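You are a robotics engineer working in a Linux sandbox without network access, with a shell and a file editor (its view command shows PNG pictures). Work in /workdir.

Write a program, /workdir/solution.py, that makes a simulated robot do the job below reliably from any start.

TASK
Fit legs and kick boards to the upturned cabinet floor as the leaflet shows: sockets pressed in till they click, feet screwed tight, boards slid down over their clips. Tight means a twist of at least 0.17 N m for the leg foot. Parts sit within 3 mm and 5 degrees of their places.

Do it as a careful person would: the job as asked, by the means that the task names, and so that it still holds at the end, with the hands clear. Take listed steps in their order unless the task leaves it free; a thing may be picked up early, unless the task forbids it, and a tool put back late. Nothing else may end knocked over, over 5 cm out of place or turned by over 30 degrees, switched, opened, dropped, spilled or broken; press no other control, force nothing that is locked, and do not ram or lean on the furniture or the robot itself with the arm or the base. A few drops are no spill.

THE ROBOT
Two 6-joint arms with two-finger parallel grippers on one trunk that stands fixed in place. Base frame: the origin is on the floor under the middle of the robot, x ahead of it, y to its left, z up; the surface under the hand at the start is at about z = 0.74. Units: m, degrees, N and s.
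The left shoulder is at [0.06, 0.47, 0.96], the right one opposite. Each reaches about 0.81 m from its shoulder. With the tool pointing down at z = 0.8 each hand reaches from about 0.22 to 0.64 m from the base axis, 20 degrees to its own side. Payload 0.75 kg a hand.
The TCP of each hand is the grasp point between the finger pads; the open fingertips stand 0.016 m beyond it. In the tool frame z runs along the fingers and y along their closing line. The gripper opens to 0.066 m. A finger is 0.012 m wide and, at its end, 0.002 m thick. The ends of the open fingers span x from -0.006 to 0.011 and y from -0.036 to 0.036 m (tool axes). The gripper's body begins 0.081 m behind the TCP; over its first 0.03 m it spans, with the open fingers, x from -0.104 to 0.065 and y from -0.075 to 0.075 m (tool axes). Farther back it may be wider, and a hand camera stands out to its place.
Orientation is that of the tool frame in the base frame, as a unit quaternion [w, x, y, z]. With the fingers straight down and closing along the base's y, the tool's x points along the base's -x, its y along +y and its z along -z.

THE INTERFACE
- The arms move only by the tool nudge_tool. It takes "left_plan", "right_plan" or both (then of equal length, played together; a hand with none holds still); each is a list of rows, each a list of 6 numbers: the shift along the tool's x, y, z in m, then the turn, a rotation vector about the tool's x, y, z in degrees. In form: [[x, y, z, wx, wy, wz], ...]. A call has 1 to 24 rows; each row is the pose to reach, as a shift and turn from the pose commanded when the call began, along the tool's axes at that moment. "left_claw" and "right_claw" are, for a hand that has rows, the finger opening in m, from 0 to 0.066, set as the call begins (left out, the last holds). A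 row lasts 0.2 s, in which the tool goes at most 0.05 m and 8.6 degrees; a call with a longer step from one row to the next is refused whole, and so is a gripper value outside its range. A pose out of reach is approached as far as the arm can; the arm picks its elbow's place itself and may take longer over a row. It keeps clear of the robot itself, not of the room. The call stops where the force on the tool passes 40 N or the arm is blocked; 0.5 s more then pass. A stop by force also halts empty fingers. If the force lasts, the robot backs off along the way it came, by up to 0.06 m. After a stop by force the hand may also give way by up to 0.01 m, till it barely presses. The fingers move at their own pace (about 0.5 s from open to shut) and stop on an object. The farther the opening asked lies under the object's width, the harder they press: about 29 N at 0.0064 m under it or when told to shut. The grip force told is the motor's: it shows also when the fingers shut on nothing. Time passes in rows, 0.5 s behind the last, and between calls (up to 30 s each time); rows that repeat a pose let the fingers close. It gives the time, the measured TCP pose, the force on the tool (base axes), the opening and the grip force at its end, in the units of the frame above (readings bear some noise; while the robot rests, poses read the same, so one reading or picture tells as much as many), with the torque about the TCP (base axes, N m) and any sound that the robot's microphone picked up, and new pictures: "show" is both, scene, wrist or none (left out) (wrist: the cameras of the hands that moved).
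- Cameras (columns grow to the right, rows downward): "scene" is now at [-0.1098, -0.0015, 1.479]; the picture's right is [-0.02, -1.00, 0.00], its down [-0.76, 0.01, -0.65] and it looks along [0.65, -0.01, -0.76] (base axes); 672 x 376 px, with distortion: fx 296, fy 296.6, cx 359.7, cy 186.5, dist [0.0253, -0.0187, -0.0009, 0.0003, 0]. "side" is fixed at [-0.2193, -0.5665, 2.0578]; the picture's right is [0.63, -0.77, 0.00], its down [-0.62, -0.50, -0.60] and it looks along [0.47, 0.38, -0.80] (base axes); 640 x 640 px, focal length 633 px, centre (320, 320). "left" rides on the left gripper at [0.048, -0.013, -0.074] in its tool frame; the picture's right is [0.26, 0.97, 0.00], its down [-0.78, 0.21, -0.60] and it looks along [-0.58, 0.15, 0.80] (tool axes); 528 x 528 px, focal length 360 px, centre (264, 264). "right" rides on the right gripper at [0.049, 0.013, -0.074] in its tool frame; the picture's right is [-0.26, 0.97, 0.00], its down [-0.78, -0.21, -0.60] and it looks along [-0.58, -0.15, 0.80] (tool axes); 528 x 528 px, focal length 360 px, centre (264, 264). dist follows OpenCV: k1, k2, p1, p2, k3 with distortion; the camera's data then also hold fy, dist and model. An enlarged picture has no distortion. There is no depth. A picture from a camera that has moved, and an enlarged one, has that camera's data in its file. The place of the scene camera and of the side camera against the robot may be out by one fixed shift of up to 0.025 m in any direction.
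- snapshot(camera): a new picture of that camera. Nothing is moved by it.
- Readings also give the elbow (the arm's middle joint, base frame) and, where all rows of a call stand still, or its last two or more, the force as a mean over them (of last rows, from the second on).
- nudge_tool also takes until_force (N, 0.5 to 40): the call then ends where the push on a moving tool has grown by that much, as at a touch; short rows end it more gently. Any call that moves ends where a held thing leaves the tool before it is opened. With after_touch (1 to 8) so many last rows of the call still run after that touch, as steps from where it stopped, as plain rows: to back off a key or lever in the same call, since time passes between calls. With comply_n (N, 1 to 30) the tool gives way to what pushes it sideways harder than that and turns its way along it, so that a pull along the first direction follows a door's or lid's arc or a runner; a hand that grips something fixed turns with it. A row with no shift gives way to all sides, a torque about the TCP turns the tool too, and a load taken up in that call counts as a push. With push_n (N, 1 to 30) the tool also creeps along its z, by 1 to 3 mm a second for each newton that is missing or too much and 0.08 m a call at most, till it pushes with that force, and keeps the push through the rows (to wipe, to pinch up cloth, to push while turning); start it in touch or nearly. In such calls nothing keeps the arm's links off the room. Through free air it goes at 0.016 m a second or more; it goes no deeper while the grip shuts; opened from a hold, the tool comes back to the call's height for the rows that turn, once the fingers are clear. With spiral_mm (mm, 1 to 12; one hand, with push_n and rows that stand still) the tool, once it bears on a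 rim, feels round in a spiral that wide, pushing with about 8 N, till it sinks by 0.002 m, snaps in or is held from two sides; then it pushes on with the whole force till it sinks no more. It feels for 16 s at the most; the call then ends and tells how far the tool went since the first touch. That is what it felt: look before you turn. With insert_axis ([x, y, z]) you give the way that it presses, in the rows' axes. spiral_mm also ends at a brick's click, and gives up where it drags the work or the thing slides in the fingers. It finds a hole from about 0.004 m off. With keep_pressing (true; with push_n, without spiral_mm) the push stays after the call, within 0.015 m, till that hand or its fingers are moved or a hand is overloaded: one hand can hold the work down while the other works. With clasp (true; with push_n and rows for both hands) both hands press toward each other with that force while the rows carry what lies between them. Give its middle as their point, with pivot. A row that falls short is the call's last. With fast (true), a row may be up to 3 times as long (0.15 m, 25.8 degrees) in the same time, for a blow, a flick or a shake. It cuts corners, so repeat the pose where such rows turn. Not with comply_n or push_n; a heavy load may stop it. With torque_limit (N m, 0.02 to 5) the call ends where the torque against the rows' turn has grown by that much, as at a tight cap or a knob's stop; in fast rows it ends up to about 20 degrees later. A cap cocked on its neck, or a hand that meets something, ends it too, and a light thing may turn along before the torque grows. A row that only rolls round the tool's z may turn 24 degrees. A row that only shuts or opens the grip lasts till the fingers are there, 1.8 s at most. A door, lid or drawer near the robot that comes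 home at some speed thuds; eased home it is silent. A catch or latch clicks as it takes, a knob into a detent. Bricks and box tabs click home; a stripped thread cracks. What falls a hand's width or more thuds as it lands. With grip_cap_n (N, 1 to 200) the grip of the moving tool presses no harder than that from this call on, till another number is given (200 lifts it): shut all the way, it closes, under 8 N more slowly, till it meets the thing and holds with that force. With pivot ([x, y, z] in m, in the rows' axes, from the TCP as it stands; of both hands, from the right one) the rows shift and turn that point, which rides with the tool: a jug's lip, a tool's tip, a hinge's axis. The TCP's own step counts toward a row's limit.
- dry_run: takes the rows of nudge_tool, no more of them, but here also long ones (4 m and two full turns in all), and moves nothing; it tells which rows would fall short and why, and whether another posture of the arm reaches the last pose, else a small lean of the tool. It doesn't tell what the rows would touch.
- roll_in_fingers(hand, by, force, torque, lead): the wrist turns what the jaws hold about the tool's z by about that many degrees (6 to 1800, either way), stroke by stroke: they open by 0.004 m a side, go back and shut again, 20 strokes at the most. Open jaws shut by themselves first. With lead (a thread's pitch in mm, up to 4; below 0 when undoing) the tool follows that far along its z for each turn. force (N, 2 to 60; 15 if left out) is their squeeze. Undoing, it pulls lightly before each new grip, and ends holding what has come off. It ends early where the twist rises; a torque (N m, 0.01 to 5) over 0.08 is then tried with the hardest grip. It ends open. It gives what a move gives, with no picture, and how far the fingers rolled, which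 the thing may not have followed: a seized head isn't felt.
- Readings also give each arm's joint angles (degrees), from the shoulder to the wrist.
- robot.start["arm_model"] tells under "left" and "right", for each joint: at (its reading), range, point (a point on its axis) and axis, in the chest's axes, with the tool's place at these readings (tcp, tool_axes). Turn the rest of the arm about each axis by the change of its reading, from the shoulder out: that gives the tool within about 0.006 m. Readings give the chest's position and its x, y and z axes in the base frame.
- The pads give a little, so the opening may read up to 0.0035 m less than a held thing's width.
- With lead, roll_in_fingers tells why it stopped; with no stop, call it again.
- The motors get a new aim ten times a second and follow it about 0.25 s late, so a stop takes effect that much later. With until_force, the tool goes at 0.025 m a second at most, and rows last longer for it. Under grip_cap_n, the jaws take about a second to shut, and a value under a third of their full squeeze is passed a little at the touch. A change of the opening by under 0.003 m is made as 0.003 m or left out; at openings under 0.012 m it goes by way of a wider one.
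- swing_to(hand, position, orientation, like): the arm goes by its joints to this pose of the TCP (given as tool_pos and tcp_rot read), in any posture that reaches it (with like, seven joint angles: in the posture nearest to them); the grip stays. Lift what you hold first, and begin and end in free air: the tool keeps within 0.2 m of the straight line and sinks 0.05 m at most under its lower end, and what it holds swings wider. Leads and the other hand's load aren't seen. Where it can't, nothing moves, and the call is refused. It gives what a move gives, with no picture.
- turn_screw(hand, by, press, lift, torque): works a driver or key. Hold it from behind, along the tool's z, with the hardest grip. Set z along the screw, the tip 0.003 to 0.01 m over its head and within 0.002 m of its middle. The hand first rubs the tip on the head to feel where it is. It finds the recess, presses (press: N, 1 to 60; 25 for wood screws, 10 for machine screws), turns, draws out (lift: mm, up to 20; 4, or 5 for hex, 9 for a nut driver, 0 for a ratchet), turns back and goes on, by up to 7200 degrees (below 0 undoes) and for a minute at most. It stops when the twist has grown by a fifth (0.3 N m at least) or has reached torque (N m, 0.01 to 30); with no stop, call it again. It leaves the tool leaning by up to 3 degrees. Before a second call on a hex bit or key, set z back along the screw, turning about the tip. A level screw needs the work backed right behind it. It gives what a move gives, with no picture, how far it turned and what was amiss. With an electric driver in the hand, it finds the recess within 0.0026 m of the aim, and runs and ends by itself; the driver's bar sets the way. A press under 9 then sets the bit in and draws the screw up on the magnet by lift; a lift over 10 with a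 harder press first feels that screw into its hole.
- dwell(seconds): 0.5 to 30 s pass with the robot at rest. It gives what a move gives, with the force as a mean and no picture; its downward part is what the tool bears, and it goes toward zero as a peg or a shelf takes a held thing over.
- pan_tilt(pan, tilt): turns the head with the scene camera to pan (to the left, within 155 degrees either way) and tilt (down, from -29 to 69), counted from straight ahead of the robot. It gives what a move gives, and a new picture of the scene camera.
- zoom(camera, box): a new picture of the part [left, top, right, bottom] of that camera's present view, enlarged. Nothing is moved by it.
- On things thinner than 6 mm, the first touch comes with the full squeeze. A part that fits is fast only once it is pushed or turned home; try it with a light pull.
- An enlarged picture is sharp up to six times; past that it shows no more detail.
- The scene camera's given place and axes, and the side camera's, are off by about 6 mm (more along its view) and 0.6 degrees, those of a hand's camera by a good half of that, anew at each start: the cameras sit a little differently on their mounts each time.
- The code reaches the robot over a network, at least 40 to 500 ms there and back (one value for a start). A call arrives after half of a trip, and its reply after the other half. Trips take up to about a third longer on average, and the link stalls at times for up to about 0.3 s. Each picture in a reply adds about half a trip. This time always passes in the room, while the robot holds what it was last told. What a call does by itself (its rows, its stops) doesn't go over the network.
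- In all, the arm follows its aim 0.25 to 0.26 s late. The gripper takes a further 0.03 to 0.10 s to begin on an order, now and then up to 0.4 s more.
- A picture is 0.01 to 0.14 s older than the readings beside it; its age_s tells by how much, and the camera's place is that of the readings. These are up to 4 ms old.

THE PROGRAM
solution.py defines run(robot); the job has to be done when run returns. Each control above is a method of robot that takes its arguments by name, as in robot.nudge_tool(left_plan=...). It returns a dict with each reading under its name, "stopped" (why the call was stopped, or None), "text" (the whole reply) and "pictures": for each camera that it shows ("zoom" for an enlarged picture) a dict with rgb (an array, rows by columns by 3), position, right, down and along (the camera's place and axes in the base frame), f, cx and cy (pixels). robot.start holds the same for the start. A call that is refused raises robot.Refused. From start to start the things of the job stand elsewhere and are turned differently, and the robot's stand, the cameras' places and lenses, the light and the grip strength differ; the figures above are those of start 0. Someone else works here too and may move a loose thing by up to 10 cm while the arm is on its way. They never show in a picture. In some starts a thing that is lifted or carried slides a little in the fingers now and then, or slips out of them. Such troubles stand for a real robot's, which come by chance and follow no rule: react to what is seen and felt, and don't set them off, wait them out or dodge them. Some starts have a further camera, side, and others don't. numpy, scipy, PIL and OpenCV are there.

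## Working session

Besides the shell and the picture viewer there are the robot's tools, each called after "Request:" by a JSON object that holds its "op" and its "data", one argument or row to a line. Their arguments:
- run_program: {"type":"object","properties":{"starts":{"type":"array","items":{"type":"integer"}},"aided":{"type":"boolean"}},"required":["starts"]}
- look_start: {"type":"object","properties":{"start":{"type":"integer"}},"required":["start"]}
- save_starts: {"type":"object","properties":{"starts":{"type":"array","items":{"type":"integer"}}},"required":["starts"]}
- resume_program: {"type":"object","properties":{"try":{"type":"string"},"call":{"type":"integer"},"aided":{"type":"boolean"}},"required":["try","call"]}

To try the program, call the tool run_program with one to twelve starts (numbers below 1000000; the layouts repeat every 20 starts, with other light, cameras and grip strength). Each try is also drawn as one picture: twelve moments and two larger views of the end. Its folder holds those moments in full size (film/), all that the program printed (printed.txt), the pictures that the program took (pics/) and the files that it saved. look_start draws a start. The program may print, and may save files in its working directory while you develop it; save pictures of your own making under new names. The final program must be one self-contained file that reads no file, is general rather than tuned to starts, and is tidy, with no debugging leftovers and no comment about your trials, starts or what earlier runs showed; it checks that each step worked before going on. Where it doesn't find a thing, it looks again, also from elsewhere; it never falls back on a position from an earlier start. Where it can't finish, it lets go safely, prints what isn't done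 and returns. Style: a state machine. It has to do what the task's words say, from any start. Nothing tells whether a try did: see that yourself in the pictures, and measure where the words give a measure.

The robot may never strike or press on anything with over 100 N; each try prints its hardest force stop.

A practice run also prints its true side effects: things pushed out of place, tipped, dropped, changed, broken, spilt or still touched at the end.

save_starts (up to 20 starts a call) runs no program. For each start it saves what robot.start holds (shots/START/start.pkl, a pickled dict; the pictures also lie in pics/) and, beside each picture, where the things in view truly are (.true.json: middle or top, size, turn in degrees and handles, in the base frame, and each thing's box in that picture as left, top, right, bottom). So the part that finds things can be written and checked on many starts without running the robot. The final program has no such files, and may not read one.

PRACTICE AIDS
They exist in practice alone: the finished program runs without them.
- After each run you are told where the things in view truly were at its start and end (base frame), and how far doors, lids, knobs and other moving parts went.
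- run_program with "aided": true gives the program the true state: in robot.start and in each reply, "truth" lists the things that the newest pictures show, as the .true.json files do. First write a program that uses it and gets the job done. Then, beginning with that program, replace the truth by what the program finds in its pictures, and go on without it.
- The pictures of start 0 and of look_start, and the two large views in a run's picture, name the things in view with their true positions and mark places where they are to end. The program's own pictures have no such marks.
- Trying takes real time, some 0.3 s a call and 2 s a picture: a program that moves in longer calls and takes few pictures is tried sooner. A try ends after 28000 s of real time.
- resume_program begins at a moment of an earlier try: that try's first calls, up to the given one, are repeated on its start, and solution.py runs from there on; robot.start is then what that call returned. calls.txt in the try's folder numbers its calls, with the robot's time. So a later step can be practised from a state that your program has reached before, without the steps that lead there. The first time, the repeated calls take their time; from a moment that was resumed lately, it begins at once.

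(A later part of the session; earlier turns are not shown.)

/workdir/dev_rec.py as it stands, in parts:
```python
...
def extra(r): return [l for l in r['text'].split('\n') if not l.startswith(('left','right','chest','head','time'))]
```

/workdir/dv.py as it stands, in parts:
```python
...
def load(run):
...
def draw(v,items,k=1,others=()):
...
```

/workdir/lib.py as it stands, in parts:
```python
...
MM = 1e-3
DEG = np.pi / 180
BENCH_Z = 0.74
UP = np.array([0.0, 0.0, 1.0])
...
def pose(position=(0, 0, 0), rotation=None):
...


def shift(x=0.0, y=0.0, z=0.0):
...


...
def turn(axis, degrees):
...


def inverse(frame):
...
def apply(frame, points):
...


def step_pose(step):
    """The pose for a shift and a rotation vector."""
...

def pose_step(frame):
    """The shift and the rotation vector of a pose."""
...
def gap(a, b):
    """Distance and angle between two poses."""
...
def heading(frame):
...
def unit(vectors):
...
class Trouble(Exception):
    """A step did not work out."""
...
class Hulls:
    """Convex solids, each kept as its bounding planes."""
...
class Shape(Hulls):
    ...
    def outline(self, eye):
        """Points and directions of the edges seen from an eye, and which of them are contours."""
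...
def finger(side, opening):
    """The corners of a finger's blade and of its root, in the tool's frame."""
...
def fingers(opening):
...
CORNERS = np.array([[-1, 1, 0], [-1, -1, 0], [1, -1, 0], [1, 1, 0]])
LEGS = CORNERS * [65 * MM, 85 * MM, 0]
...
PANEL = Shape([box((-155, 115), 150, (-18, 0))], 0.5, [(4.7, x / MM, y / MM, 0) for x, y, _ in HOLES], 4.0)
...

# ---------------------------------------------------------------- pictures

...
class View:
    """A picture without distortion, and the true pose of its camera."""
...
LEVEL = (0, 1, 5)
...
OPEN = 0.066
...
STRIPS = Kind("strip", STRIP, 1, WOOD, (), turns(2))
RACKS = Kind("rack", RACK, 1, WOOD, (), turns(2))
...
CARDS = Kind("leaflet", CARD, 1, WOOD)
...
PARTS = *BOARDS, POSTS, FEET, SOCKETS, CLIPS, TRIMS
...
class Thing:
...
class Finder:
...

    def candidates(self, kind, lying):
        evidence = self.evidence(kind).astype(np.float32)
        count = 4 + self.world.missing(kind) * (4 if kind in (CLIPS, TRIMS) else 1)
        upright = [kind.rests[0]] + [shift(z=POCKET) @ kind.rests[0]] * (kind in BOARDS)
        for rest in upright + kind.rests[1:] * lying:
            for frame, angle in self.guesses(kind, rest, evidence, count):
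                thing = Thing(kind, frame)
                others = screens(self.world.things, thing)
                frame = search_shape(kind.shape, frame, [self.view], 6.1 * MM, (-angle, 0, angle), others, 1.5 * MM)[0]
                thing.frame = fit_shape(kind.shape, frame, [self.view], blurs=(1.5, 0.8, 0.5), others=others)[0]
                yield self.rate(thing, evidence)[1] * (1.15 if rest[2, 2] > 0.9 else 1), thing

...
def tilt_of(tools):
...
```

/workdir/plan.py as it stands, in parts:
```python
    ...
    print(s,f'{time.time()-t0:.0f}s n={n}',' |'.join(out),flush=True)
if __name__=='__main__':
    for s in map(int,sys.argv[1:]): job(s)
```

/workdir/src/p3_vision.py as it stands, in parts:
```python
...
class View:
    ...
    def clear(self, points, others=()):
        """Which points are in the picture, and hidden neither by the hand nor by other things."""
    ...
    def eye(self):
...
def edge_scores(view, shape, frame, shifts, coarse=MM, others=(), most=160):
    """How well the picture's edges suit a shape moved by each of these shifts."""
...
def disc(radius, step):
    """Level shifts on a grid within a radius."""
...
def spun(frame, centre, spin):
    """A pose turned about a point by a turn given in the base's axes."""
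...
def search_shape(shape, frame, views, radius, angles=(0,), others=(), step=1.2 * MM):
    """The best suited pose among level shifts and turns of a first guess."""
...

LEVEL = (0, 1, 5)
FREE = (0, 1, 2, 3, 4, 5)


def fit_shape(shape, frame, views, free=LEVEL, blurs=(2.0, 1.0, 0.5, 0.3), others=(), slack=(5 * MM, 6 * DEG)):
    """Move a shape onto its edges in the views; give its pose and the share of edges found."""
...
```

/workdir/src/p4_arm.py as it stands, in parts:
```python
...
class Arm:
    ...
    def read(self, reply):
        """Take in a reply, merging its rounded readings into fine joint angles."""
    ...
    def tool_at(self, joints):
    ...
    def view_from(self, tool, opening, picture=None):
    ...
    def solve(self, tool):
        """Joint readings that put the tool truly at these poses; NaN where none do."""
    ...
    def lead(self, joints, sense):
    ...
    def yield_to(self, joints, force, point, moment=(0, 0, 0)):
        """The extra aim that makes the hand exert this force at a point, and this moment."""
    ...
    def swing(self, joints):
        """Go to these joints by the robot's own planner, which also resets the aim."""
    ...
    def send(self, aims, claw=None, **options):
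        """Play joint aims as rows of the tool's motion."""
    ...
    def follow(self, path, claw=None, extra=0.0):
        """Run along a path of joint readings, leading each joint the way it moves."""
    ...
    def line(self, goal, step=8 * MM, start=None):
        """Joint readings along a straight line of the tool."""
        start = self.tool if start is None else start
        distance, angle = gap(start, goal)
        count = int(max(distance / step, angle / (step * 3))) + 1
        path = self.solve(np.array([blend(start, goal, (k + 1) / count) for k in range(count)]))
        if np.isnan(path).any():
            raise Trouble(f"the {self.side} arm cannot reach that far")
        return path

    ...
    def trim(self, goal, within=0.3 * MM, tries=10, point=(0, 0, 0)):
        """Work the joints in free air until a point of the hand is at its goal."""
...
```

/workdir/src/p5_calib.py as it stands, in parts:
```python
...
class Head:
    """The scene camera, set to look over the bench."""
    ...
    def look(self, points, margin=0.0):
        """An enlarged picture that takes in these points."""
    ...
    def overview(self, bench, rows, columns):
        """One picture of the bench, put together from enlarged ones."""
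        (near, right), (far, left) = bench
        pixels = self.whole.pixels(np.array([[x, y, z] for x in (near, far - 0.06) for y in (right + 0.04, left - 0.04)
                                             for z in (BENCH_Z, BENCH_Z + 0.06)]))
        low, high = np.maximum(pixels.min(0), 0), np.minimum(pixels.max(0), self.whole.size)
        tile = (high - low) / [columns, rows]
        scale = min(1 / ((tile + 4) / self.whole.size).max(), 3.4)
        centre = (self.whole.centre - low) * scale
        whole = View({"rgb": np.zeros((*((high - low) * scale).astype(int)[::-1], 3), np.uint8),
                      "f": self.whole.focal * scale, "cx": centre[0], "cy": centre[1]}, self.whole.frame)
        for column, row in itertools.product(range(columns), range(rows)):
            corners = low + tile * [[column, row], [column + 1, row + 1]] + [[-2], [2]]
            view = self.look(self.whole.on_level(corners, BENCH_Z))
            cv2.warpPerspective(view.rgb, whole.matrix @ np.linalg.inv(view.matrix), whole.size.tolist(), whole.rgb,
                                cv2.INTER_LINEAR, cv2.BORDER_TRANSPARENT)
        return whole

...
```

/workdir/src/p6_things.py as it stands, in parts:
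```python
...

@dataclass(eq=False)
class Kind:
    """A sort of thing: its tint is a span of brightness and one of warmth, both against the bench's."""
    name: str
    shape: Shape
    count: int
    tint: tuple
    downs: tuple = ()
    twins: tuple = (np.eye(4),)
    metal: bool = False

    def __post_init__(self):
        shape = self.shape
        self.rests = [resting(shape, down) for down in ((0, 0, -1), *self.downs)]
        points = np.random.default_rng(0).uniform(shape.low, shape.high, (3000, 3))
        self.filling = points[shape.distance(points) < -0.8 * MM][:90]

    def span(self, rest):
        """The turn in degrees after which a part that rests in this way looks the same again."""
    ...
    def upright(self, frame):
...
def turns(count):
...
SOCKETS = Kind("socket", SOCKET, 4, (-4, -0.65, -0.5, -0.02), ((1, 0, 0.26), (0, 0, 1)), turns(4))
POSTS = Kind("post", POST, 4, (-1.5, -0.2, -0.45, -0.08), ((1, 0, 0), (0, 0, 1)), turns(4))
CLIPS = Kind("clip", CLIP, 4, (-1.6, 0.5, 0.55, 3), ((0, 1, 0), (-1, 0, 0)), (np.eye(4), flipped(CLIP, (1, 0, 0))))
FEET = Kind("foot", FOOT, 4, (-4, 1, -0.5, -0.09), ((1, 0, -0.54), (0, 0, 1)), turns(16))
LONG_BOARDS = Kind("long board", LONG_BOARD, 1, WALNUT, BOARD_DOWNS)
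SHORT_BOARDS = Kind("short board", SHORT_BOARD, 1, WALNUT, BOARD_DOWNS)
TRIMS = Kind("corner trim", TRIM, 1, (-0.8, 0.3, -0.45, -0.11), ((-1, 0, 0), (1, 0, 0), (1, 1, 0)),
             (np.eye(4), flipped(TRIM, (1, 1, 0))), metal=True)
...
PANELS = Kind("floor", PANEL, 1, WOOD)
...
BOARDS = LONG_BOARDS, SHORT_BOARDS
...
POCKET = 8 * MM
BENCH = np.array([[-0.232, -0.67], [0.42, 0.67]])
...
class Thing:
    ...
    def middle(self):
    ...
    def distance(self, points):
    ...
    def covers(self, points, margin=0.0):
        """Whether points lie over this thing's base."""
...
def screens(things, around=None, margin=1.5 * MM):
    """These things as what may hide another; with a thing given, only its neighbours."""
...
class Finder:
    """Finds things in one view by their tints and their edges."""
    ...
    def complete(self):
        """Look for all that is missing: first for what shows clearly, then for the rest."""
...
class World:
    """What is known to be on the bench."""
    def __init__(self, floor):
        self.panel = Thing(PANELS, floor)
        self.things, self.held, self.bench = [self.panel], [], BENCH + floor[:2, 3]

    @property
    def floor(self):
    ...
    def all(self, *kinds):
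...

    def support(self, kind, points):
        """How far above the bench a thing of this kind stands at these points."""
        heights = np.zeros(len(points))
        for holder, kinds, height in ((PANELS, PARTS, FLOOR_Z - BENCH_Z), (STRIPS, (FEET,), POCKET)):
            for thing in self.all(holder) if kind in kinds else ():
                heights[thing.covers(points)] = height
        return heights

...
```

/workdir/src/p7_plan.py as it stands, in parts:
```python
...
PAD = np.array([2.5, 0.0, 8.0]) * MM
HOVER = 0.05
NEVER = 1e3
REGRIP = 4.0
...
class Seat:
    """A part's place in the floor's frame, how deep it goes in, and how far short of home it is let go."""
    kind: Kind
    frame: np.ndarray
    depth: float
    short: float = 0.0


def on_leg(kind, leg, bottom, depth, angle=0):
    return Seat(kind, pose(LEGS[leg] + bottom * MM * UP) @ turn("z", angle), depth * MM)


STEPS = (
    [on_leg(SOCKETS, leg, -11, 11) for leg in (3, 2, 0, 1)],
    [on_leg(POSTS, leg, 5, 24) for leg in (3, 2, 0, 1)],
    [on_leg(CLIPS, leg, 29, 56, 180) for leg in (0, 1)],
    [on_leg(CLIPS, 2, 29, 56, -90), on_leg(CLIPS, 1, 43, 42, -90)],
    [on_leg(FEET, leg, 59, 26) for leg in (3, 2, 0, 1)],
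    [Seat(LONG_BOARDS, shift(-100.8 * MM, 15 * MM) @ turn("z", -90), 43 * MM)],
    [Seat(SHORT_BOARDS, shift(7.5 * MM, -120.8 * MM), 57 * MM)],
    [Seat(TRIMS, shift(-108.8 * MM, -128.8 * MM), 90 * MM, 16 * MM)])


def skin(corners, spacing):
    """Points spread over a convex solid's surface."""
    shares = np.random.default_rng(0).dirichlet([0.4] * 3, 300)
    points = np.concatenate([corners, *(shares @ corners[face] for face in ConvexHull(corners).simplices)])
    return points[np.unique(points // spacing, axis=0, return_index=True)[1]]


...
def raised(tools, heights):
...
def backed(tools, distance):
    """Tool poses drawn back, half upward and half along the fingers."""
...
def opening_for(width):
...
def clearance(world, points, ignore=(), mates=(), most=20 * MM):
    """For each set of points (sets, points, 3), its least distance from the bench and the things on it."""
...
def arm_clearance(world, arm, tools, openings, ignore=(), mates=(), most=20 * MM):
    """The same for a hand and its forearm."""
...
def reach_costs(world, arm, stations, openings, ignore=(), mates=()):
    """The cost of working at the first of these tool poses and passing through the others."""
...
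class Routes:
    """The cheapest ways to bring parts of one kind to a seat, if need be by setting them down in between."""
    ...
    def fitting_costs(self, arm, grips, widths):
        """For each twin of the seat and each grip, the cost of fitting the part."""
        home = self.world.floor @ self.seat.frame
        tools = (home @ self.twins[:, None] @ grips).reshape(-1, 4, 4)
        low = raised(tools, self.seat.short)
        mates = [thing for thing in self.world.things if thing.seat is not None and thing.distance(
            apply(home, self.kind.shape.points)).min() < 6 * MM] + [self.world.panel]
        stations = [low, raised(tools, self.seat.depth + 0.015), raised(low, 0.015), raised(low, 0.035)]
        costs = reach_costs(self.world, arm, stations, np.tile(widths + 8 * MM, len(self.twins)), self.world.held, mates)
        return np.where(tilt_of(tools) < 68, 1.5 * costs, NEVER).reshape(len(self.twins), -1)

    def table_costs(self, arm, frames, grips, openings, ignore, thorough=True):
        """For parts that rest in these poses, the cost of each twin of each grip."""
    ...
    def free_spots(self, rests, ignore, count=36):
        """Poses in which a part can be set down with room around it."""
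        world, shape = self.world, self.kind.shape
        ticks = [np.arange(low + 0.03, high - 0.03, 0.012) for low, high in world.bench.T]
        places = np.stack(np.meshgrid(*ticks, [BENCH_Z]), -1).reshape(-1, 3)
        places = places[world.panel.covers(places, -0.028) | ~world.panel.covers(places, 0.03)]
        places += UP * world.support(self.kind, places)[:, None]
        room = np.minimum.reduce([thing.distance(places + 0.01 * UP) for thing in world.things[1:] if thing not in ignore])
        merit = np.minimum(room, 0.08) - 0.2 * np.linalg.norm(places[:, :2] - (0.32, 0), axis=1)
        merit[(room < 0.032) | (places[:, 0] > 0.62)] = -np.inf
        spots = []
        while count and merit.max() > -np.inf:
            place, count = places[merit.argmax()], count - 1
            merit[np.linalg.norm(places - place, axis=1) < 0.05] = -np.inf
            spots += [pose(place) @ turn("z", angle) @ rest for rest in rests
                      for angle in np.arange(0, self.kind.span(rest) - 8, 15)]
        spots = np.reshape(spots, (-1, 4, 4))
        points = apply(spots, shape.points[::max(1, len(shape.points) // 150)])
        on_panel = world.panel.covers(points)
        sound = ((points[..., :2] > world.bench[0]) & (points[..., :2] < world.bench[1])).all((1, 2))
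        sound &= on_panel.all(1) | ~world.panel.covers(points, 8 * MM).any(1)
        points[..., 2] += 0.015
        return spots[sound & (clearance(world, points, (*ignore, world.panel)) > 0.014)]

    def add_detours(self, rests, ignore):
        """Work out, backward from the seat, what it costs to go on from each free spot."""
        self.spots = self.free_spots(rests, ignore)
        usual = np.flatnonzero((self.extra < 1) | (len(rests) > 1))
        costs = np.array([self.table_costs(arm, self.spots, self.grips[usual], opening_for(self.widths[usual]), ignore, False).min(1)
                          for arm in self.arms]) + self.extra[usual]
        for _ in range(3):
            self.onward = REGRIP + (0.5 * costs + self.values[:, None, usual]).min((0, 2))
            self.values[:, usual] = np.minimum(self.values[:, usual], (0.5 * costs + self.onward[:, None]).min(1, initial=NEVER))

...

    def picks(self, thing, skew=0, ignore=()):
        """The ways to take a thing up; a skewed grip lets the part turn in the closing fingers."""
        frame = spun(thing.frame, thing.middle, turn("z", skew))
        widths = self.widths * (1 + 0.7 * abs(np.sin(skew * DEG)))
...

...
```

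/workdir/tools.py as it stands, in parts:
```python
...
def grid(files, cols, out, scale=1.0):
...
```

```bash
cd /workdir && python3 - <<'E'
p='src/p5_calib.py'; s=open(p).read()
s=s.replace("((tile + 4) / self.whole.size)","((tile + 6) / self.whole.size)").replace("[[-2], [2]]","[[-3], [3]]")
open(p,'w').write(s)

p='src/p7_plan.py'; s=open(p).read()
s=s.replace('''    """A part's place in the floor's frame, how deep it goes in, and how far short of home it is let go."""
    kind: Kind
    frame: np.ndarray
    depth: float
    short: float = 0.0


def on_leg(kind, leg, bottom, depth, angle=0):
    return Seat(kind, pose(LEGS[leg] + bottom * MM * UP) @ turn("z", angle), depth * MM)
''','''    """A part's place in the floor's frame, what guides it, how deep it goes, and how far short it is let go."""
    kind: Kind
    frame: np.ndarray
    guides: tuple
    depth: float
    short: float = 0.0


def on_leg(kind, leg, guide, bottom, depth, angle=0):
    return Seat(kind, pose(LEGS[leg] + bottom * MM * UP) @ turn("z", angle), (guide,), depth * MM)
''')
a=s.index('STEPS = ('); b=s.index('def skin(')
s=s[:a]+'''STEPS = (
    [on_leg(SOCKETS, leg, PANELS, -11, 11) for leg in (3, 2, 0, 1)],
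    [on_leg(POSTS, leg, SOCKETS, 5, 24) for leg in (3, 2, 0, 1)],
    [on_leg(CLIPS, leg, POSTS, 29, 56, 180) for leg in (0, 1)],
    [on_leg(CLIPS, 2, POSTS, 29, 56, -90), on_leg(CLIPS, 1, POSTS, 43, 42, -90)],
    [on_leg(FEET, leg, POSTS, 59, 26) for leg in (3, 2, 0, 1)],
    [Seat(LONG_BOARDS, shift(-100.8 * MM, 15 * MM) @ turn("z", -90), (CLIPS,), 43 * MM)],
    [Seat(SHORT_BOARDS, shift(7.5 * MM, -120.8 * MM), (CLIPS,), 57 * MM)],
    [Seat(TRIMS, shift(-108.8 * MM, -128.8 * MM), BOARDS, 90 * MM, 16 * MM)])


'''+s[b:]
s=s.replace('''@dataclass
class Pick:
    cost: float
    thing: Thing
    arm: Arm
    grip: np.ndarray
    width: float
    opening: float
''','''@dataclass
class Pick:
    """A way to take a thing up: the tool's pose in the thing's frame before the fingers shut, and after."""
    cost: float
    thing: Thing
    arm: Arm
    approach: np.ndarray
    grip: np.ndarray
    index: int
    width: float
    opening: float
''')
a=s.index('    def picks(self'); 
s=s[:a]+'''    def picks(self, thing, skew=0):
        """The ways to take a thing up; a skewed grip lets the part turn in the closing fingers."""
        frame = spun(thing.frame, thing.middle, turn("z", skew))
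        widths = self.widths * (1 + 0.7 * abs(np.sin(skew * DEG)))
        for arm in self.arms:
            for openings, tight in ((opening_for(widths), 0), (np.minimum(widths + 8 * MM, OPEN), 1)):
                costs = self.table_costs(arm, frame[None], self.grips, openings, (thing,))[0]
                for k in np.flatnonzero((costs.min(0) < NEVER) & (openings - widths > 6 * MM)):
                    grip = self.twins[costs[:, k].argmin()] @ self.grips[k]
                    cost = costs[:, k].min() + self.extra[k] + tight + (skew / 13) ** 2
                    pick = Pick(cost, thing, arm, inverse(thing.frame) @ frame @ grip, grip, k, self.widths[k], openings[k])
                    pick.cost += self.world.mishaps(pick)
                    yield pick

    def best_pick(self, things):
        """The first move of the cheapest way for any of these things, with the whole way's cost."""
        picks = [pick for thing in things for pick in self.picks(thing)]
        ways = [(pick.cost + self.values[self.arms.index(pick.arm), pick.index], pick) for pick in picks]
        cost, best = min(ways, key=lambda way: way[0], default=(NEVER, None))
        if cost > REGRIP + 3:
            things = [thing for thing in things if self.kind.upright(thing.frame)] or things
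            self.add_detours(things)
            cost, best = self.best_detour([pick for pick in picks if pick.thing in things], cost, best)
        if cost > 2 * REGRIP + 3:
            skewed = [pick for thing in things for skew in (-12, 12, -22, 22, -32, 32) for pick in self.picks(thing, skew)]
            cost, best = self.best_detour(skewed, cost, best)
        return cost, best

    def best_detour(self, picks, cost, best):
        for pick in sorted(picks, key=lambda pick: pick.cost)[:60]:
            if pick.cost + self.onward.min(initial=NEVER) < cost:
                whole = pick.cost + self.set_down(pick.arm, pick.grip, pick.width, (pick.thing,))[0]
                if whole < cost:
                    cost, best = whole, pick
        return cost, best
'''
s=s.replace('''    def add_detours(self, rests, ignore):
        """Work out, backward from the seat, what it costs to go on from each free spot."""
''','''    def add_detours(self, things):
        """Work out, backward from the seat, what it costs to go on from each free spot."""
        rests = self.kind.rests[:1] if self.kind.upright(things[0].frame) else self.kind.rests
        ignore = things if len(things) == 1 else ()
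''')
s=s.replace('''        costs = reach_costs(self.world, arm, stations, np.tile(widths + 8 * MM, len(self.twins)), self.world.held, mates)
''','''        gone = self.world.held or [thing for thing in self.world.all(self.kind) if thing.seat is None]
        costs = reach_costs(self.world, arm, stations, np.tile(widths + 8 * MM, len(self.twins)), gone, mates)
''')
open(p,'w').write(s)

p='src/p6_things.py'; s=open(p).read()
s=s.replace('''        self.things, self.held, self.bench = [self.panel], [], BENCH + floor[:2, 3]
''','''        self.things, self.held, self.bench = [self.panel], [], BENCH + floor[:2, 3]
        self.failures = []
''')
s=s.replace('''    def support(self, kind, points):''','''    def mishaps(self, pick):
        """The extra cost of a pick that is like those that went wrong."""
        tool = pick.thing.frame @ pick.approach
        return sum(3.0 for side, failed in self.failures if side == pick.arm.side and (np.array(gap(tool, failed)) < (0.012, 12 * DEG)).all())

    def move_floor(self, frame):
        for thing in self.things:
            if thing is not self.panel and (thing.seat or self.panel.covers(thing.middle[None])[0]):
                thing.frame = frame @ inverse(self.floor) @ thing.frame
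        self.panel.frame = frame

    def support(self, kind, points):''')
open(p,'w').write(s)
E
cat > src/p8_skills.py <<'E'
# ---------------------------------------------------------------- skills

ROOM = 30 * MM


class Hand(Arm):
    """An arm at work among the things on the bench."""

    def __init__(self, robot, side):
        super().__init__(robot, side)
        self.world = self.load = self.hold = self.width = None
        self.bias = np.zeros(6)

    # Moving about

    def room(self, path):
        """The clearance of the hand and its load in each of these postures."""
        tools = self.tool_at(path)
        gaps = arm_clearance(self.world, self, tools, self.opening, [self.load], most=ROOM)
        if self.load:
            points = apply(tools @ self.hold, self.load.kind.skin)
            gaps = np.minimum(gaps, clearance(self.world, points, [self.load], most=ROOM))
        return gaps

    def crowding(self, path):
        if np.isnan(path).any():
            return np.inf
        gaps = self.room(path)
        return np.mean((1 - gaps / ROOM) ** 4) + 10 * (gaps < 3 * MM).sum()

    def ascent(self, joints, height):
        """The freest way up from a posture."""
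        tool = self.tool_at(joints)
        rises = np.linspace(0, 1, 7)[:, None] * (height - tool[2, 3])
        if rises[-1] < 5 * MM:
            return joints[None]
        inward = (self.shoulder - tool[:3, 3]) * [1, 1, 0]
        ways = [self.solve(np.array([pose(rise * (UP + lean * unit(inward))) @ tool for rise in rises]))
                for lean in (0, 0.3, 0.7, 1.2)]
        ways.append(joints - rises / np.linalg.norm(inward) * [0, 1, 0, 0, 0, 0])
        return ways[np.argmin([self.crowding(way) + 0.01 * k for k, way in enumerate(ways)])]

    def travel(self, goal, claw=None):
        """Go to a posture over the top of everything."""
        options = []
        for height in (0.93, 0.99, 1.06):
            up, down = self.ascent(self.joints, height), self.ascent(goal, height)
            tucked = [np.r_[way[-1, 0], self.rest[1:3], 0, self.rest[4], way[-1, 5]] for way in (up, down)]
            for via in ([], tucked[1:], tucked):
                corners = np.array([up[-1], *via, down[-1]])
                crowding = self.crowding(np.linspace(corners[:-1], corners[1:], 14).reshape(-1, 6)) * len(corners)
                options.append((crowding + 0.002 * len(options), [*up[1:], *np.repeat(corners, 2, 0), *down[-2::-1]]))
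                if crowding < 0.002:
                    break
            if min(option[0] for option in options) < 0.02:
                break
        self.follow(min(options, key=lambda option: option[0])[1], claw)

    def park(self):
        self.travel(self.rest)
        self.swing(self.rest)

    def grasp(self, claw):
        self.send([self.aim] * 4, claw)

    # Taking and leaving

    def sight(self, thing):
        """Measure a resting thing from close by."""
        kind, view = thing.kind, self.look(thing.corners, 20 * MM)
        others, found = screens(self.world.things, thing), []
        guesses = [thing.frame]
        if kind in (CLIPS, TRIMS) and kind.upright(thing.frame):
            guesses += [thing.frame @ spin for spin in turns(4)[1:]]
        if kind in (FEET, *BOARDS) and kind.upright(thing.frame) and not self.world.panel.covers(thing.middle[None])[0]:
            guesses.append(raised(thing.frame, 2 * BENCH_Z + POCKET - 2 * thing.corners[:, 2].min()))
        step = 1.5 * MM / kind.shape.radius / DEG
        for guess in guesses:
            frame = search_shape(kind.shape, guess, [view], 15 * MM, np.arange(-2, 3) * step, others)[0]
            found.append(fit_shape(kind.shape, frame, [view], blurs=(1.5, 0.8, 0.5, 0.3), others=others))
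        frame, share = max(found, key=lambda one: one[1])
        if share < 0.3:
            raise Trouble(f"a {kind.name} is not where it was")
        thing.frame = frame

    def take(self, pick):
        """Close on a thing from the hover above it, and lift it."""
        goal = pick.thing.frame @ pick.approach
        self.follow([*self.line(backed(goal, 0.3 * HOVER), 12 * MM), self.solve(backed(goal, 0.3 * HOVER))], pick.opening)
        self.trim(self.solve(backed(goal, 0.3 * HOVER)), 1.2 * MM, 3)
        self.follow(self.line(goal, 4 * MM))
        self.trim(self.solve(goal), 1.5 * MM, 3)
        self.grasp(0)
        if abs(self.opening + 1.2 * MM - pick.width) > 3 * MM:
            self.grasp(pick.opening)
            raise Trouble(f"the fingers did not close on the {pick.thing.kind.name}")
        self.load, self.width = pick.thing, pick.width
        self.hold = step_pose(pose_step(inverse(self.tool) @ goal) * [1, 0, 1, 0, 1, 0]) @ inverse(pick.grip)
        self.follow(self.line(raised(goal, 0.03), 6 * MM))
        self.measure_load()

    def check_load(self):
        if self.opening < self.width - 6 * MM:
            lost, self.load = self.load, None
            self.world.things.remove(lost)
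            raise Trouble(f"a {lost.kind.name} slipped out of the fingers")

    def measure_load(self, view=None):
        """Find how the load lies in the fingers."""
        self.check_load()
        shape, frame = self.load.kind.shape, self.tool @ self.hold
        view = view or self.look(apply(frame, shape.corners))
        for reach, angles in ((4 * MM, (0,)), (14 * MM, np.arange(-20, 21, 4))):
            pad = apply(self.tool, PAD[None])[0]
            shifts = disc(reach, MM)[:, [0, 2, 1]] @ self.tool[:3, :3].T
            frames = [spun(frame, pad, pose(rotation=cv2.Rodrigues(self.tool[:3, 1] * angle * DEG)[0])) for angle in angles]
            scores = np.array([edge_scores(view, shape, one, shifts) for one in frames])
            which, where = np.unravel_index(scores.argmax(), scores.shape)
            found, share = fit_shape(shape, pose(shifts[where]) @ frames[which], [view], FREE, (1.5, 1, 0.5, 0.3, 0.2))
            if share > 0.45:
                break
        if share < 0.25:
            raise Trouble(f"the {self.load.kind.name} was not made out in the fingers")
        self.hold, self.load.frame = inverse(self.tool) @ found, found

    def let_go(self):
        """Open the fingers and draw them up from the load."""
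        self.load.frame = self.tool @ self.hold
        self.grasp(self.width + 10 * MM)
        self.load = None
        self.follow(self.line(raised(self.tool, 0.035), 6 * MM))

    def set_down(self, frame):
        """Stand the load on a free spot."""
        thing = self.load
        self.travel(self.solve(raised(frame @ inverse(self.hold), 0.03)))
        self.measure_load()
        tool = frame @ inverse(self.hold)
        self.bias = np.zeros(6)
        self.line_up(tool, 1.5 * MM, 2)
        self.send(self.stroke(tool, np.array([0, -1, -2, -2, -2]) * MM))
        self.let_go()
        thing.frame = frame

    # Fitting

    def stroke(self, tool, heights, way=-1, force=0.0):
        """Aims that take the tool up or down through these heights above a pose."""
        joints = self.solve(raised(np.tile(tool, (len(heights) + 1, 1, 1)), np.r_[heights, heights[-1] + 5 * MM]))
        if np.isnan(joints).any():
            raise Trouble(f"the {self.side} arm cannot reach that far")
        rates = joints[-1] - joints[-2]
        self.sense = way * np.sign(rates) * (abs(rates) > 0.075 * DEG)
        point = (tool @ self.hold)[:3, 3] if self.load else apply(tool, PAD[None])[0]
        return [one + self.lead(one, self.sense) + self.bias + self.yield_to(one, -force * UP, point) for one in joints[:-1]]

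    def offset(self, tool):
        """How far the load lies from where it would with the tool in this pose, in the base's axes."""
        wanted, now = tool @ self.hold, self.tool @ self.hold
        return np.r_[now[:3, 3] - wanted[:3, 3], pose_step(now @ inverse(wanted))[3:]]

    def line_up(self, entry, within, tries):
        """Dip toward the entry again and again, learning where to aim, till the load stops right above it."""
        for count in range(tries):
            self.send(self.stroke(entry, [10 * MM] * 2, 1) + self.stroke(entry, np.array([9, 7.5, 6, 4.5, 3, 2, 2]) * MM))
            offset = self.offset(entry)
            if np.linalg.norm(np.r_[offset[:2], offset[5] * self.load.kind.shape.high[0]]) < within:
                break
            self.bias += (0.6 if count else 1.0) * (self.solve(raised(entry, 2 * MM)) - self.joints)

    def guides(self, seat):
        """The things along which the load slides into a seat."""
        points = apply(self.world.floor @ seat.frame, seat.kind.shape.points)
        return [thing for thing in self.world.all(*seat.guides)
                if (thing.seat or thing.kind is PANELS) and thing.distance(points).min() < 3 * MM]

    def viewpoint(self, entry, guide):
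        """A posture near the entry in which the hand's camera sees most of the guide past the load."""
        moves = np.array([[x, y, z] for x in (0, -25, 25) for y in (0, -25, 25) for z in (14, 30)]) * MM
        tools = np.array([pose(move) @ entry for move in moves])
        joints = self.solve(tools)
        merits = np.full(len(moves), -np.inf)
        for k in np.flatnonzero(~np.isnan(joints[:, 0])):
            view = self.view_from(tools[k], self.opening)
            points = apply(guide.frame, guide.kind.shape.outline(apply(inverse(guide.frame), view.eye[None])[0])[1])
            points = points[np.linalg.norm(points - (entry @ self.hold)[:3, 3], axis=1) < 0.045]
            shown = view.clear(points, [(self.load.kind.shape, tools[k] @ self.hold, MM)]).sum() / max(1, len(points))
            merits[k] = shown - 5 * np.linalg.norm(moves[k]) - 5 * (self.room(joints[k:k + 1])[0] < 7 * MM)
        return joints[merits.argmax()]

    def survey_seat(self, seat, twin):
        """Measure the load and its guide in one picture; give the tool's pose at the entry."""
        guide = self.guides(seat)[0]
        start = raised(self.world.floor @ seat.frame @ twin, seat.depth)
        self.travel(self.viewpoint(start @ inverse(self.hold), guide))
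        corners = apply(self.tool @ self.hold, seat.kind.shape.corners)
        view = self.look(np.r_[corners, start[:3, 3] + CORNERS * 0.03])
        self.measure_load(view)
        shape, others = guide.kind.shape, screens(self.world.things, guide)
        frame = search_shape(shape, guide.frame, [view], 5 * MM, (0,), others, 0.8 * MM)[0]
        frame, share = fit_shape(shape, frame, [view], FREE if guide.kind is POSTS else UPRIGHT, (1, 0.5, 0.3, 0.2), others)
        if share < 0.25:
            raise Trouble(f"the place for the {seat.kind.name} was not made out")
        moved = frame @ inverse(guide.frame)
        start = spun(start, start[:3, 3], turn("z", heading(moved) / DEG))
        start[:3, 3] = apply(moved, start[None, :3, 3])[0]
        return start @ inverse(self.hold)

    def sunk(self, entry):
        return -self.offset(entry)[2]

    def enter(self, entry):
        """Bring the load's end into its guide; whether it went in."""
        for _ in range(3):
            self.line_up(entry, 0.55 * MM, 6)
            self.send(self.stroke(entry, np.array([1, 0, -1, -2, -3, -4.5]) * MM)
                      + self.stroke(entry, [-6 * MM] * 3, force=2.0))
            self.check_load()
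            if self.sunk(entry) > 2.8 * MM:
                return True
        return False

    def slide(self, entry, depth):
        """Take the load down along its guide."""
        while self.sunk(entry) < depth - 2.5 * MM:
            before = self.sunk(entry)
            for force in (0, 4, 9):
                heights = -np.linspace(self.sunk(entry), min(before + 16 * MM, depth), 7)
                self.send(self.stroke(entry, np.r_[heights, heights[-1]], force=force))
                if self.sunk(entry) > min(before + 8 * MM, depth - 2.5 * MM):
                    break
            else:
                return

    def press(self, entry, depth, forces):
        """Press the load home, harder and harder till it clicks; whether it did."""
        self.heard = ""
        for force in forces:
            self.send(self.stroke(entry, [-depth] * 3, force=force))
            if self.heard:
                break
        self.send(self.stroke(entry, [-self.sunk(entry)] * 2, way=0))
        return bool(self.heard)

    def fit(self, seat, twin):
        """Set the load into a seat."""
        self.bias = np.zeros(6)
        for _ in range(3):
            entry = self.survey_seat(seat, twin)
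            if self.enter(entry):
                break
            self.send(self.stroke(entry, [10 * MM] * 3, 1))
        else:
            raise Trouble(f"the {seat.kind.name} would not go in")
        depth = seat.depth - seat.short
        self.slide(entry, depth)
        if seat.kind is SOCKETS:
            if not self.heard and not self.press(entry, depth, (8, 14, 20, 26, 31)):
                raise Trouble("the socket did not click")
        else:
            self.press(entry, depth, (4,))
        if abs(self.sunk(entry) - depth) > 3 * MM:
            raise Trouble(f"the {seat.kind.name} stuck on its way down")
        thing = self.load
        self.let_go()
        thing.frame, thing.seat = self.world.floor @ seat.frame, seat
E
cat > src/p9_job.py <<'E'
# ---------------------------------------------------------------- the job

class Job:
    """The state machine: each state is a method that gives the next one."""

    def __init__(self, robot):
        self.robot = robot
        self.hands = [Hand(robot, "left"), Hand(robot, "right")]
        self.head = self.world = self.seat = self.pick = self.routes = None
        self.setbacks = 0

    def run(self, state=None):
        state = state or self.calibrate
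        while state:
            try:
                state = state()
            except (Trouble, self.robot.Refused) as trouble:
                print(f"Setback: {trouble}")
                self.setbacks += 1
                state = self.recover

    def open_seats(self):
        """The seats still to be filled in the first step that is not done."""
        filled = [thing.seat for thing in self.world.things]
        return next(filter(None, ([seat for seat in step if seat not in filled] for step in STEPS)), [])

    def calibrate(self):
        for hand in self.hands:
            hand.swing(hand.rest)
        self.head = Head(self.robot)
        self.world = World(calibrate(self.head, self.hands))
        for hand in self.hands:
            hand.world = self.world
        return self.survey

    def survey(self):
        Finder(self.head.overview(self.world.bench, 2, 3), self.world).complete()
        return self.choose

    def choose(self):
        if not self.open_seats():
            return None
        self.seat = self.open_seats()[0]
        self.routes = Routes(self.world, self.hands, self.seat)
        cost, self.pick = self.routes.best_pick([thing for thing in self.world.all(self.seat.kind) if not thing.seat])
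        if cost > NEVER / 3:
            raise Trouble(f"no {self.seat.kind.name} is within reach")
        return self.fetch

    def fetch(self):
        pick, hand = self.pick, self.pick.arm
        hand.travel(hand.solve(backed(pick.thing.frame @ pick.approach, HOVER)), pick.opening)
        before = pick.thing.frame
        hand.sight(pick.thing)
        if (np.array(gap(before, pick.thing.frame)) > (6 * MM, 6 * DEG)).any():
            hand.park()
            return self.choose
        hand.take(pick)
        return self.deliver

    def deliver(self):
        hand, routes = self.pick.arm, self.routes
        grip = inverse(hand.hold)
        self.world.held = [hand.load]
        costs = routes.fitting_costs(hand, grip[None], np.array([hand.width]))[:, 0] + NEVER * (routes.extra[self.pick.index] >= 1)
        detour, spot = routes.set_down(hand, grip, hand.width, self.world.held)
        self.world.held = []
        if costs.min() < min(detour, NEVER):
            hand.fit(self.seat, routes.twins[costs.argmin()])
        elif spot is not None:
            hand.set_down(spot)
        else:
            raise Trouble("no way on")
        hand.park()
        return self.check

    def check(self):
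        world = self.world
        view = self.head.look(np.r_[world.panel.corners, raised(world.floor, 0.1)[None, :3, 3] + CORNERS * 0.1], 10 * MM)
        others = screens(world.things, world.panel)
        frame = search_shape(PANEL, world.floor, [view], 12 * MM, (-2, -1, 0, 1, 2), others)[0]
        world.move_floor(fit_shape(PANEL, frame, [view], others=others)[0])
        return self.choose

    def recover(self):
        return None


def run(robot):
    Job(robot).run()
E
python3 - <<'E'
p='/workdir/src/p3_vision.py'; s=open(p).read()
s=s.replace("LEVEL = (0, 1, 5)\n","LEVEL = (0, 1, 5)\nUPRIGHT = (0, 1, 2, 5)\n"); open(p,'w').write(s)
p='/workdir/src/p6_things.py'; s=open(p).read()
s=s.replace("        self.filling = points[shape.distance(points) < -0.8 * MM][:90]\n","        self.filling = points[shape.distance(points) < -0.8 * MM][:90]\n        self.skin = shape.points[::max(1, len(shape.points) // 200)]\n"); open(p,'w').write(s)
p='/workdir/src/p7_plan.py'; s=open(p).read()
s=s.replace("apply(spots, shape.points[::max(1, len(shape.points) // 150)])","apply(spots, self.kind.skin)").replace("        world, shape = self.world, self.kind.shape\n        ticks","        world = self.world\n        ticks"); open(p,'w').write(s)
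E
```

```text
(no output)
```

```bash
cd /workdir && ls runs/014_start0/pics | tail -8; tail -5 runs/014_start0/calls.txt; du -sh runs; df -h /workdir | tail -1; ls runs/014_start0/film
```

```text
145_zoom.json
145_zoom.png
151_zoom.json
151_zoom.png
154_zoom.json
154_zoom.png
157_zoom.json
157_zoom.png
129 165.7 s nudge_tool
130 165.7 s zoom
131 167.2 s nudge_tool
132 168.1 s swing_to
133 168.1 s zoom
1.4G	runs
/dev/vda        252G  3.0G   79G   4% /
00_0s.png
01_10s.png
02_31s.png
03_43s.png
04_53s.png
05_69s.png
06_83s.png
07_103s.png
08_115s.png
09_128s.png
10_152s.png
11_168s.png
```

```bash
cd /workdir && cat > dev_rec.py <<'E'
import pickle as _pk, time as _tm, traceback as _tb, base64 as _b64, sys as _sys, builtins as _bi
np.set_printoptions(precision=2, suppress=True, linewidth=170)
KINDS = {k.name: k for k in PARTS + (STRIPS, RACKS, PANELS, CARDS)}
SEATS = [s for step in STEPS for s in step]
SHAPES = {id(k.shape): k.name for k in KINDS.values()}
RESUME = None
R = None
class Recorder:
    def __init__(s, robot, first=0):
        global R; R = s
        s._r = robot; s.start = robot.start; s.Refused = robot.Refused; s.log = []; s.n = first; s.t0 = _tm.time(); s.out = open('o.txt', 'w'); s.hands = []; s.time = 0; s.spent = 0
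    def __getattr__(s, name):
        f = getattr(s._r, name)
        def call(**k):
            t = _tm.time(); r = f(**k); s.n += 1; s.time = r.get('time_s', s.time); s.spent += _tm.time() - t
            s.log.append(dict(n=s.n, name=name, args=k, reply={a: b for a, b in r.items() if a not in ('pictures', 'text')}, aims=[h.aim for h in s.hands]))
            if r.get('heard') or r.get('stopped'): s.say('   !!', name, r.get('heard'), r.get('stopped'))
            return r
        return call
    def say(s, *a):
        _bi.print(f'[{s.n}]', *a, file=s.out, flush=True)
    def save(s, **more):
        _pk.dump(dict(log=s.log, **more), open('log.pkl', 'wb'))
def mmdeg(T): return pose_step(T) * np.repeat([1e3, 1 / DEG], 3)
def base_diff(a, b): return np.r_[(b[:3, 3] - a[:3, 3]) * 1e3, pose_step(b @ inverse(a))[3:] / DEG]
def extra(r): return [l for l in r['text'].split('\n') if not l.startswith(('left_', 'right_', 'chest', 'head', 'time', 'left joints', 'right joints'))]
def pack_things(things): return [(t.kind.name, t.frame, SEATS.index(t.seat) if t.seat else None, t.score) for t in things]
def unpack_things(rows): return [Thing(KINDS[n], f, None if s is None else SEATS[s], c) for n, f, s, c in rows]
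def pack(job):
    w = job.world
    hands = [dict({k: v for k, v in h.__dict__.items() if k not in ('robot', 'world', 'load', 'lens')}, load=w.things.index(h.load) if h.load in w.things else None,
                  lens={k: v for k, v in h.lens.items() if k != 'rgb'}) for h in job.hands]
    v = job.head.whole
    return dict(n=R.n, hands=hands, things=pack_things(w.things), bench=w.bench, head=(job.head.correction, v.frame, v.focal, v.centre), seat=SEATS.index(job.seat) if job.seat else None)
def unpack(d, robot):
    class Fake: start = None
    real = Hand.__init__; Hand.__init__ = lambda *a: None
    job = Job(robot); Hand.__init__ = real
    things = unpack_things(d['things']); w = job.world = World(things[0].frame); w.things += things[1:]; w.bench = d['bench']
    for h, s in zip(job.hands, d['hands']):
        h.__dict__.update(s); h.robot, h.world, h.load = robot, w, None if s['load'] is None else w.things[s['load']]
        h.lens = dict(h.lens, rgb=np.zeros((528, 528, 3), np.uint8))
    job.head = Head.__new__(Head); c, f, focal, centre = d['head']; job.head.robot, job.head.correction = robot, c
    job.head.whole = View(dict(rgb=np.zeros((376, 672, 3), np.uint8), f=focal, cx=centre[0] + .5, cy=centre[1] + .5), f)
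    job.seat = None if d['seat'] is None else SEATS[d['seat']]
    return job
def pack_view(v):
    return dict(png=cv2.imencode('.png', v.rgb)[1], frame=v.frame, f=v.focal, cx=v.centre[0] + .5, cy=v.centre[1] + .5, **getattr(v, 'meta', {}))
def wrap(owner, name, before=None, after=None):
    real = getattr(owner, name, None)
    if real is None: return
    def call(*a, **k):
        if before: before(*a, **k)
        r = real(*a, **k)
        if after: after(r, *a, **k)
        return r
    setattr(owner, name, call)
def instrument():
    real_fit, count = fit_shape, itertools.count()
    def fit(shape, frame, views, free=LEVEL, blurs=(2.0, 1.0, 0.5, 0.3), others=(), *a, **k):
        r = real_fit(shape, frame, views, free, blurs, others, *a, **k); who = _sys._getframe(1).f_code.co_name
        if who not in ('candidates',):
            _pk.dump(dict(who=who, kind=SHAPES[id(shape)], start=frame, found=r[0], share=r[1], free=free, views=[pack_view(v) for v in views],
                          others=[(SHAPES[id(s)], f, m) for s, f, m in others]), open(f'f{R.n:04d}_{next(count)}.pkl', 'wb'))
            R.share = r[1]; R.fits = getattr(R, 'fits', []) + [f'{r[1]:.2f}']
        return r
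    globals()['fit_shape'] = fit
    globals()['print'] = lambda *a: (R.say('>>>', *a), _bi.print(*a))
    def shares(): s = ' '.join(getattr(R, 'fits', [])); R.fits = []; return s
    def meta(v, h, *a, **k): v.meta = dict(tool=h.tool, gap=h.opening)
    wrap(Arm, 'look', after=meta)
    def keep_overview(v, *a, **k): _pk.dump(pack_view(v), open(f'ov{R.n:04d}.pkl', 'wb'))
    wrap(Head, 'overview', after=keep_overview)
    def state(job, *a, **k): _pk.dump(pack(job), open(f's{R.n:04d}.pkl', 'wb'))
    def chosen(r, job):
        p = job.pick
        if r == job.fetch: R.say(f'== {job.seat.kind.name} #{SEATS.index(job.seat)} {p.arm.side} at', (p.thing.middle * 1e3).round(), f'tilt {tilt_of(p.thing.frame @ p.approach):.0f} cost {p.cost:.1f} t={R.time:.0f} real={_tm.time() - R.t0:.0f}/{R.spent:.0f}')
    wrap(Job, 'choose', state, chosen); wrap(Job, 'deliver', state)
    def seen0(h, t): R.was = t.frame
    wrap(Hand, 'sight', seen0, lambda r, h, t: R.say('  seen', base_diff(R.was, t.frame)[[0, 1, 2, 5]], shares()))
    def hold0(h, *a, **k): R.was = h.hold
    wrap(Hand, 'measure_load', hold0, lambda r, h, *a, **k: R.say('  in hand', base_diff(R.was, h.hold), f'gap {h.opening * 1e3:.1f}', shares()))
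    def seat1(e, h, seat, twin): R.say('  entry', base_diff(raised(h.world.floor @ seat.frame @ twin, seat.depth), e @ h.hold)[[0, 1, 2, 5]], shares(), f'tilt {tilt_of(e):.0f}', (h.solve(e) / DEG).round())
    wrap(Hand, 'survey_seat', after=seat1)
    def stroke0(h, tool, heights, way=-1, force=0.0, *a, **k): R.stroke = (tool, heights[-1], force)
    wrap(Hand, 'stroke', stroke0)
    def sent(r, h, *a, **k):
        if getattr(R, 'stroke', None) and h.load:
            tool, height, force = R.stroke
            R.say(f'    to {height * 1e3:.1f} F{force:.0f}:', (h.offset(tool) * np.repeat([1e3, 1 / DEG], 3)).round(1), h.force.round())
        R.stroke = None
    wrap(Arm, 'send', after=sent)
    wrap(World, 'move_floor', lambda w, f: R.say('  floor', base_diff(w.floor, f)[[0, 1, 5]], shares()))
def begin(robot):
    d = _pk.loads(_b64.b64decode(RESUME)) if RESUME else None
    robot = Recorder(robot, d['n'] if d else 0); instrument()
    job = unpack(d, robot) if d else Job(robot); robot.hands = job.hands
    return robot, job
def main(robot, job):
    job.run(job.choose if RESUME else None)
def run(robot):
    robot, job = begin(robot)
    try: main(robot, job)
    except Exception: robot.say(_tb.format_exc()); _bi.print(_tb.format_exc()[-300:])
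    robot.say(f'END t={robot.time:.0f} real={_tm.time() - robot.t0:.0f}/{robot.spent:.0f}'); robot.save(last=pack(job) if job.world else None)
E
cat > build.py <<'E'
"""python3 build.py                     -> solution.py (final)
   python3 build.py dev [exp.py] [runs/X/sNNNN.pkl] -> with recorder, extra files, a state to resume from
   python3 build.py lib                 -> lib.py (for offline work)"""
import base64, glob, sys
text = '\n\n'.join(open(f).read().strip('\n') + '\n' for f in sorted(glob.glob('/workdir/src/p*.py')))
dev = '\n\n' + open('/workdir/dev_rec.py').read()
open('/workdir/lib.py', 'w').write(text + dev)
if sys.argv[1:] != ['lib']:
    if sys.argv[1:]:
        text += dev
    for f in sys.argv[2:]:
        text += '\n\n' + (open(f).read() if f.endswith('.py') else f'RESUME = {base64.b64encode(open(f, "rb").read())!r}\n')
    compile(text, 'solution.py', 'exec')
    open('/workdir/solution.py', 'w').write(text)
E
cat > show.py <<'E'
"""show.py RUN call[_k] ... : overlays of the fits made at these calls -> tmp/s.jpg"""
from dv import *
import sys
def unview(d):
    v=View(dict(d,rgb=cv2.imdecode(d['png'],1)),d['frame']); v.d=d
    if 'gap' in d: v.screens=[(Hulls(finger(1,d['gap'])+finger(-1,d['gap'])),d['tool'],2.5*MM)]
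    return v
def fits(run,pat):
    for f in sorted(glob.glob(f'runs/{run}/f{pat}*.pkl'),key=lambda f:(f.split('/')[-1][:5],int(f.split('_')[-1][:-4]))):
        d=pickle.load(open(f,'rb')); d['views']=[unview(v) for v in d['views']]; d['others']=[(KINDS[n].shape,fr,m) for n,fr,m in d['others']]; d['shape']=KINDS[d['kind']].shape; d['name']=f.split('/')[-1][1:-4]
        yield d
if __name__=='__main__':
    ims=[]
    for c in sys.argv[2:]:
        for d in fits(sys.argv[1],c.zfill(4) if '_' not in c else c.split('_')[0].zfill(4)+'_'+c.split('_')[1]):
            for v in d['views']:
                I=draw(v,[(d['shape'],d['found'])],1,d['others']); cv2.putText(I,f"{d['name']} {d['who']} {d['share']:.2f}",(4,16),0,.5,(255,255,0),1); ims.append(I)
    grid(ims,min(len(ims),3 if len(ims)<7 else 4),'tmp/s.jpg',1 if len(ims)<7 else .8)
E
python3 build.py dev && python3 -c "import lib"
```

```text
(no output)
```

Request:
{"op": "run_program", "data": {
  "starts": [0]
}}

```text
start 0: the program ran to its end; ended at 126 s after 65 calls; force stops 0; side effects: none; picture: runs/018_start0/film.png
truly, at the start (base frame, m): leg post middle [0.671, 0.342, 0.78], turned -5.0 degrees; leg post middle [0.285, 0.141, 0.78], turned -83.0 degrees; leg post middle [0.472, 0.499, 0.78], turned 76.0 degrees; leg post middle [0.61, 0.279, 0.78], turned -123.0 degrees; kick board clip middle [0.569, 0.416, 0.747], turned 128.0 degrees; kick board clip middle [0.427, 0.42, 0.747], turned 111.0 degrees; kick board clip middle [0.307, 0.559, 0.747], turned 176.0 degrees; kick board clip middle [0.756, 0.391, 0.747], turned -66.0 degrees; long kick board middle [0.731, -0.405, 0.785], turned 83.0 degrees; short kick board middle [0.308, -0.344, 0.785], turned 101.0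 degrees; corner trim middle [0.658, -0.416, 0.785], turned -128.0 degrees; leg socket middle [0.335, 0.252, 0.76], turned -94.0 degrees; leg socket middle [0.309, 0.366, 0.76], turned -83.0 degrees; leg socket middle [0.671, 0.05, 0.76], turned -35.0 degrees; leg socket middle [0.501, 0.255, 0.76], turned -158.0 degrees; leg foot middle [0.563, -0.42, 0.759], turned -98.0 degrees
truly, at the end (base frame, m): leg post middle [0.671, 0.342, 0.78], turned -5.0 degrees; leg post middle [0.285, 0.141, 0.78], turned -83.0 degrees; leg post middle [0.472, 0.499, 0.78], turned 76.0 degrees; leg post middle [0.61, 0.279, 0.78], turned -123.0 degrees; kick board clip middle [0.569, 0.416, 0.747], turned 128.0 degrees; kick board clip middle [0.427, 0.42, 0.747], turned 111.0 degrees; kick board clip middle [0.307, 0.559, 0.747], turned 176.0 degrees; kick board clip middle [0.756, 0.391, 0.747], turned -66.0 degrees; long kick board middle [0.731, -0.405, 0.785], turned 83.0 degrees; short kick board middle [0.308, -0.344, 0.785], turned 101.0 degrees; corner trim middle [0.658, -0.416, 0.785], turned -128.0 degrees; leg socket middle [0.335, 0.252, 0.76], turned -94.0 degrees; leg socket middle [0.309, 0.366, 0.76], turned -83.0 degrees; leg socket middle [0.671, 0.05, 0.76], turned -35.0 degrees; leg socket middle [0.501, 0.255, 0.76], turned -158.0 degrees; leg foot middle [0.563, -0.42, 0.759], turned -98.0 degrees
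^^^^^^^^^^^^^^^^^^^^^^^^^^^^^^^^^^^^^^^^^^^^^^^^^^^
  File "solution.py", line 1873, in fit
    R.share = r[1]; R.fits = getattr(R, 'fits', []) + [f'{r[1]:.2f}']
                             ~~~~~~~~~~~~~~~~~~~~~~~^~~~~~~~~~~~~~~~~
TypeError: unsupported operand type(s) for +: 'function' and 'list'
```

```bash
cd /workdir && wc -l solution.py src/*; cat runs/018_start0/o.txt; ls runs/018_start0; sed -i "s/s.spent = 0$/s.spent = 0; s.fits = []; s.stroke = None/" dev_rec.py
```

```text
  1913 solution.py
   103 src/p1_base.py
   165 src/p2_shapes.py
   232 src/p3_vision.py
   230 src/p4_arm.py
   121 src/p5_calib.py
   304 src/p6_things.py
   281 src/p7_plan.py
   266 src/p8_skills.py
    90 src/p9_job.py
  3705 total
[63] == socket #0 left at [334. 250. 760.] tilt 5 cost 0.0 t=91 real=139/99
[65] Traceback (most recent call last):
  File "solution.py", line 1911, in run
    try: main(robot, job)
         ~~~~^^^^^^^^^^^^
  File "solution.py", line 1908, in main
    job.run(job.choose if RESUME else None)
    ~~~~~~~^^^^^^^^^^^^^^^^^^^^^^^^^^^^^^^^
  File "solution.py", line 1732, in run
    state = state()
  File "solution.py", line 1770, in fetch
    hand.sight(pick.thing)
    ~~~~~~~~~~^^^^^^^^^^^^
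  File "solution.py", line 1862, in call
    r = real(*a, **k)
  File "solution.py", line 1528, in sight
    found.append(fit_shape(kind.shape, frame, [view], blurs=(1.5, 0.8, 0.5, 0.3), others=others))
                 ~~~~~~~~~^^^^^^^^^^^^^^^^^^^^^^^^^^^^^^^^^^^^^^^^^^^^^^^^^^^^^^^^^^^^^^^^^^^^^^
  File "solution.py", line 1873, in fit
    R.share = r[1]; R.fits = getattr(R, 'fits', []) + [f'{r[1]:.2f}']
                             ~~~~~~~~~~~~~~~~~~~~~~~^~~~~~~~~~~~~~~~~
TypeError: unsupported operand type(s) for +: 'function' and 'list'

[65] END t=126 real=166/126
calls.txt
f0065_0.pkl
film
film.png
log.pkl
o.txt
ov0063.pkl
pics
printed.txt
s0063.pkl
solution.py
```

```bash
cd /workdir && python3 build.py dev runs/018_start0/s0063.pkl
```

```text
(no output)
```

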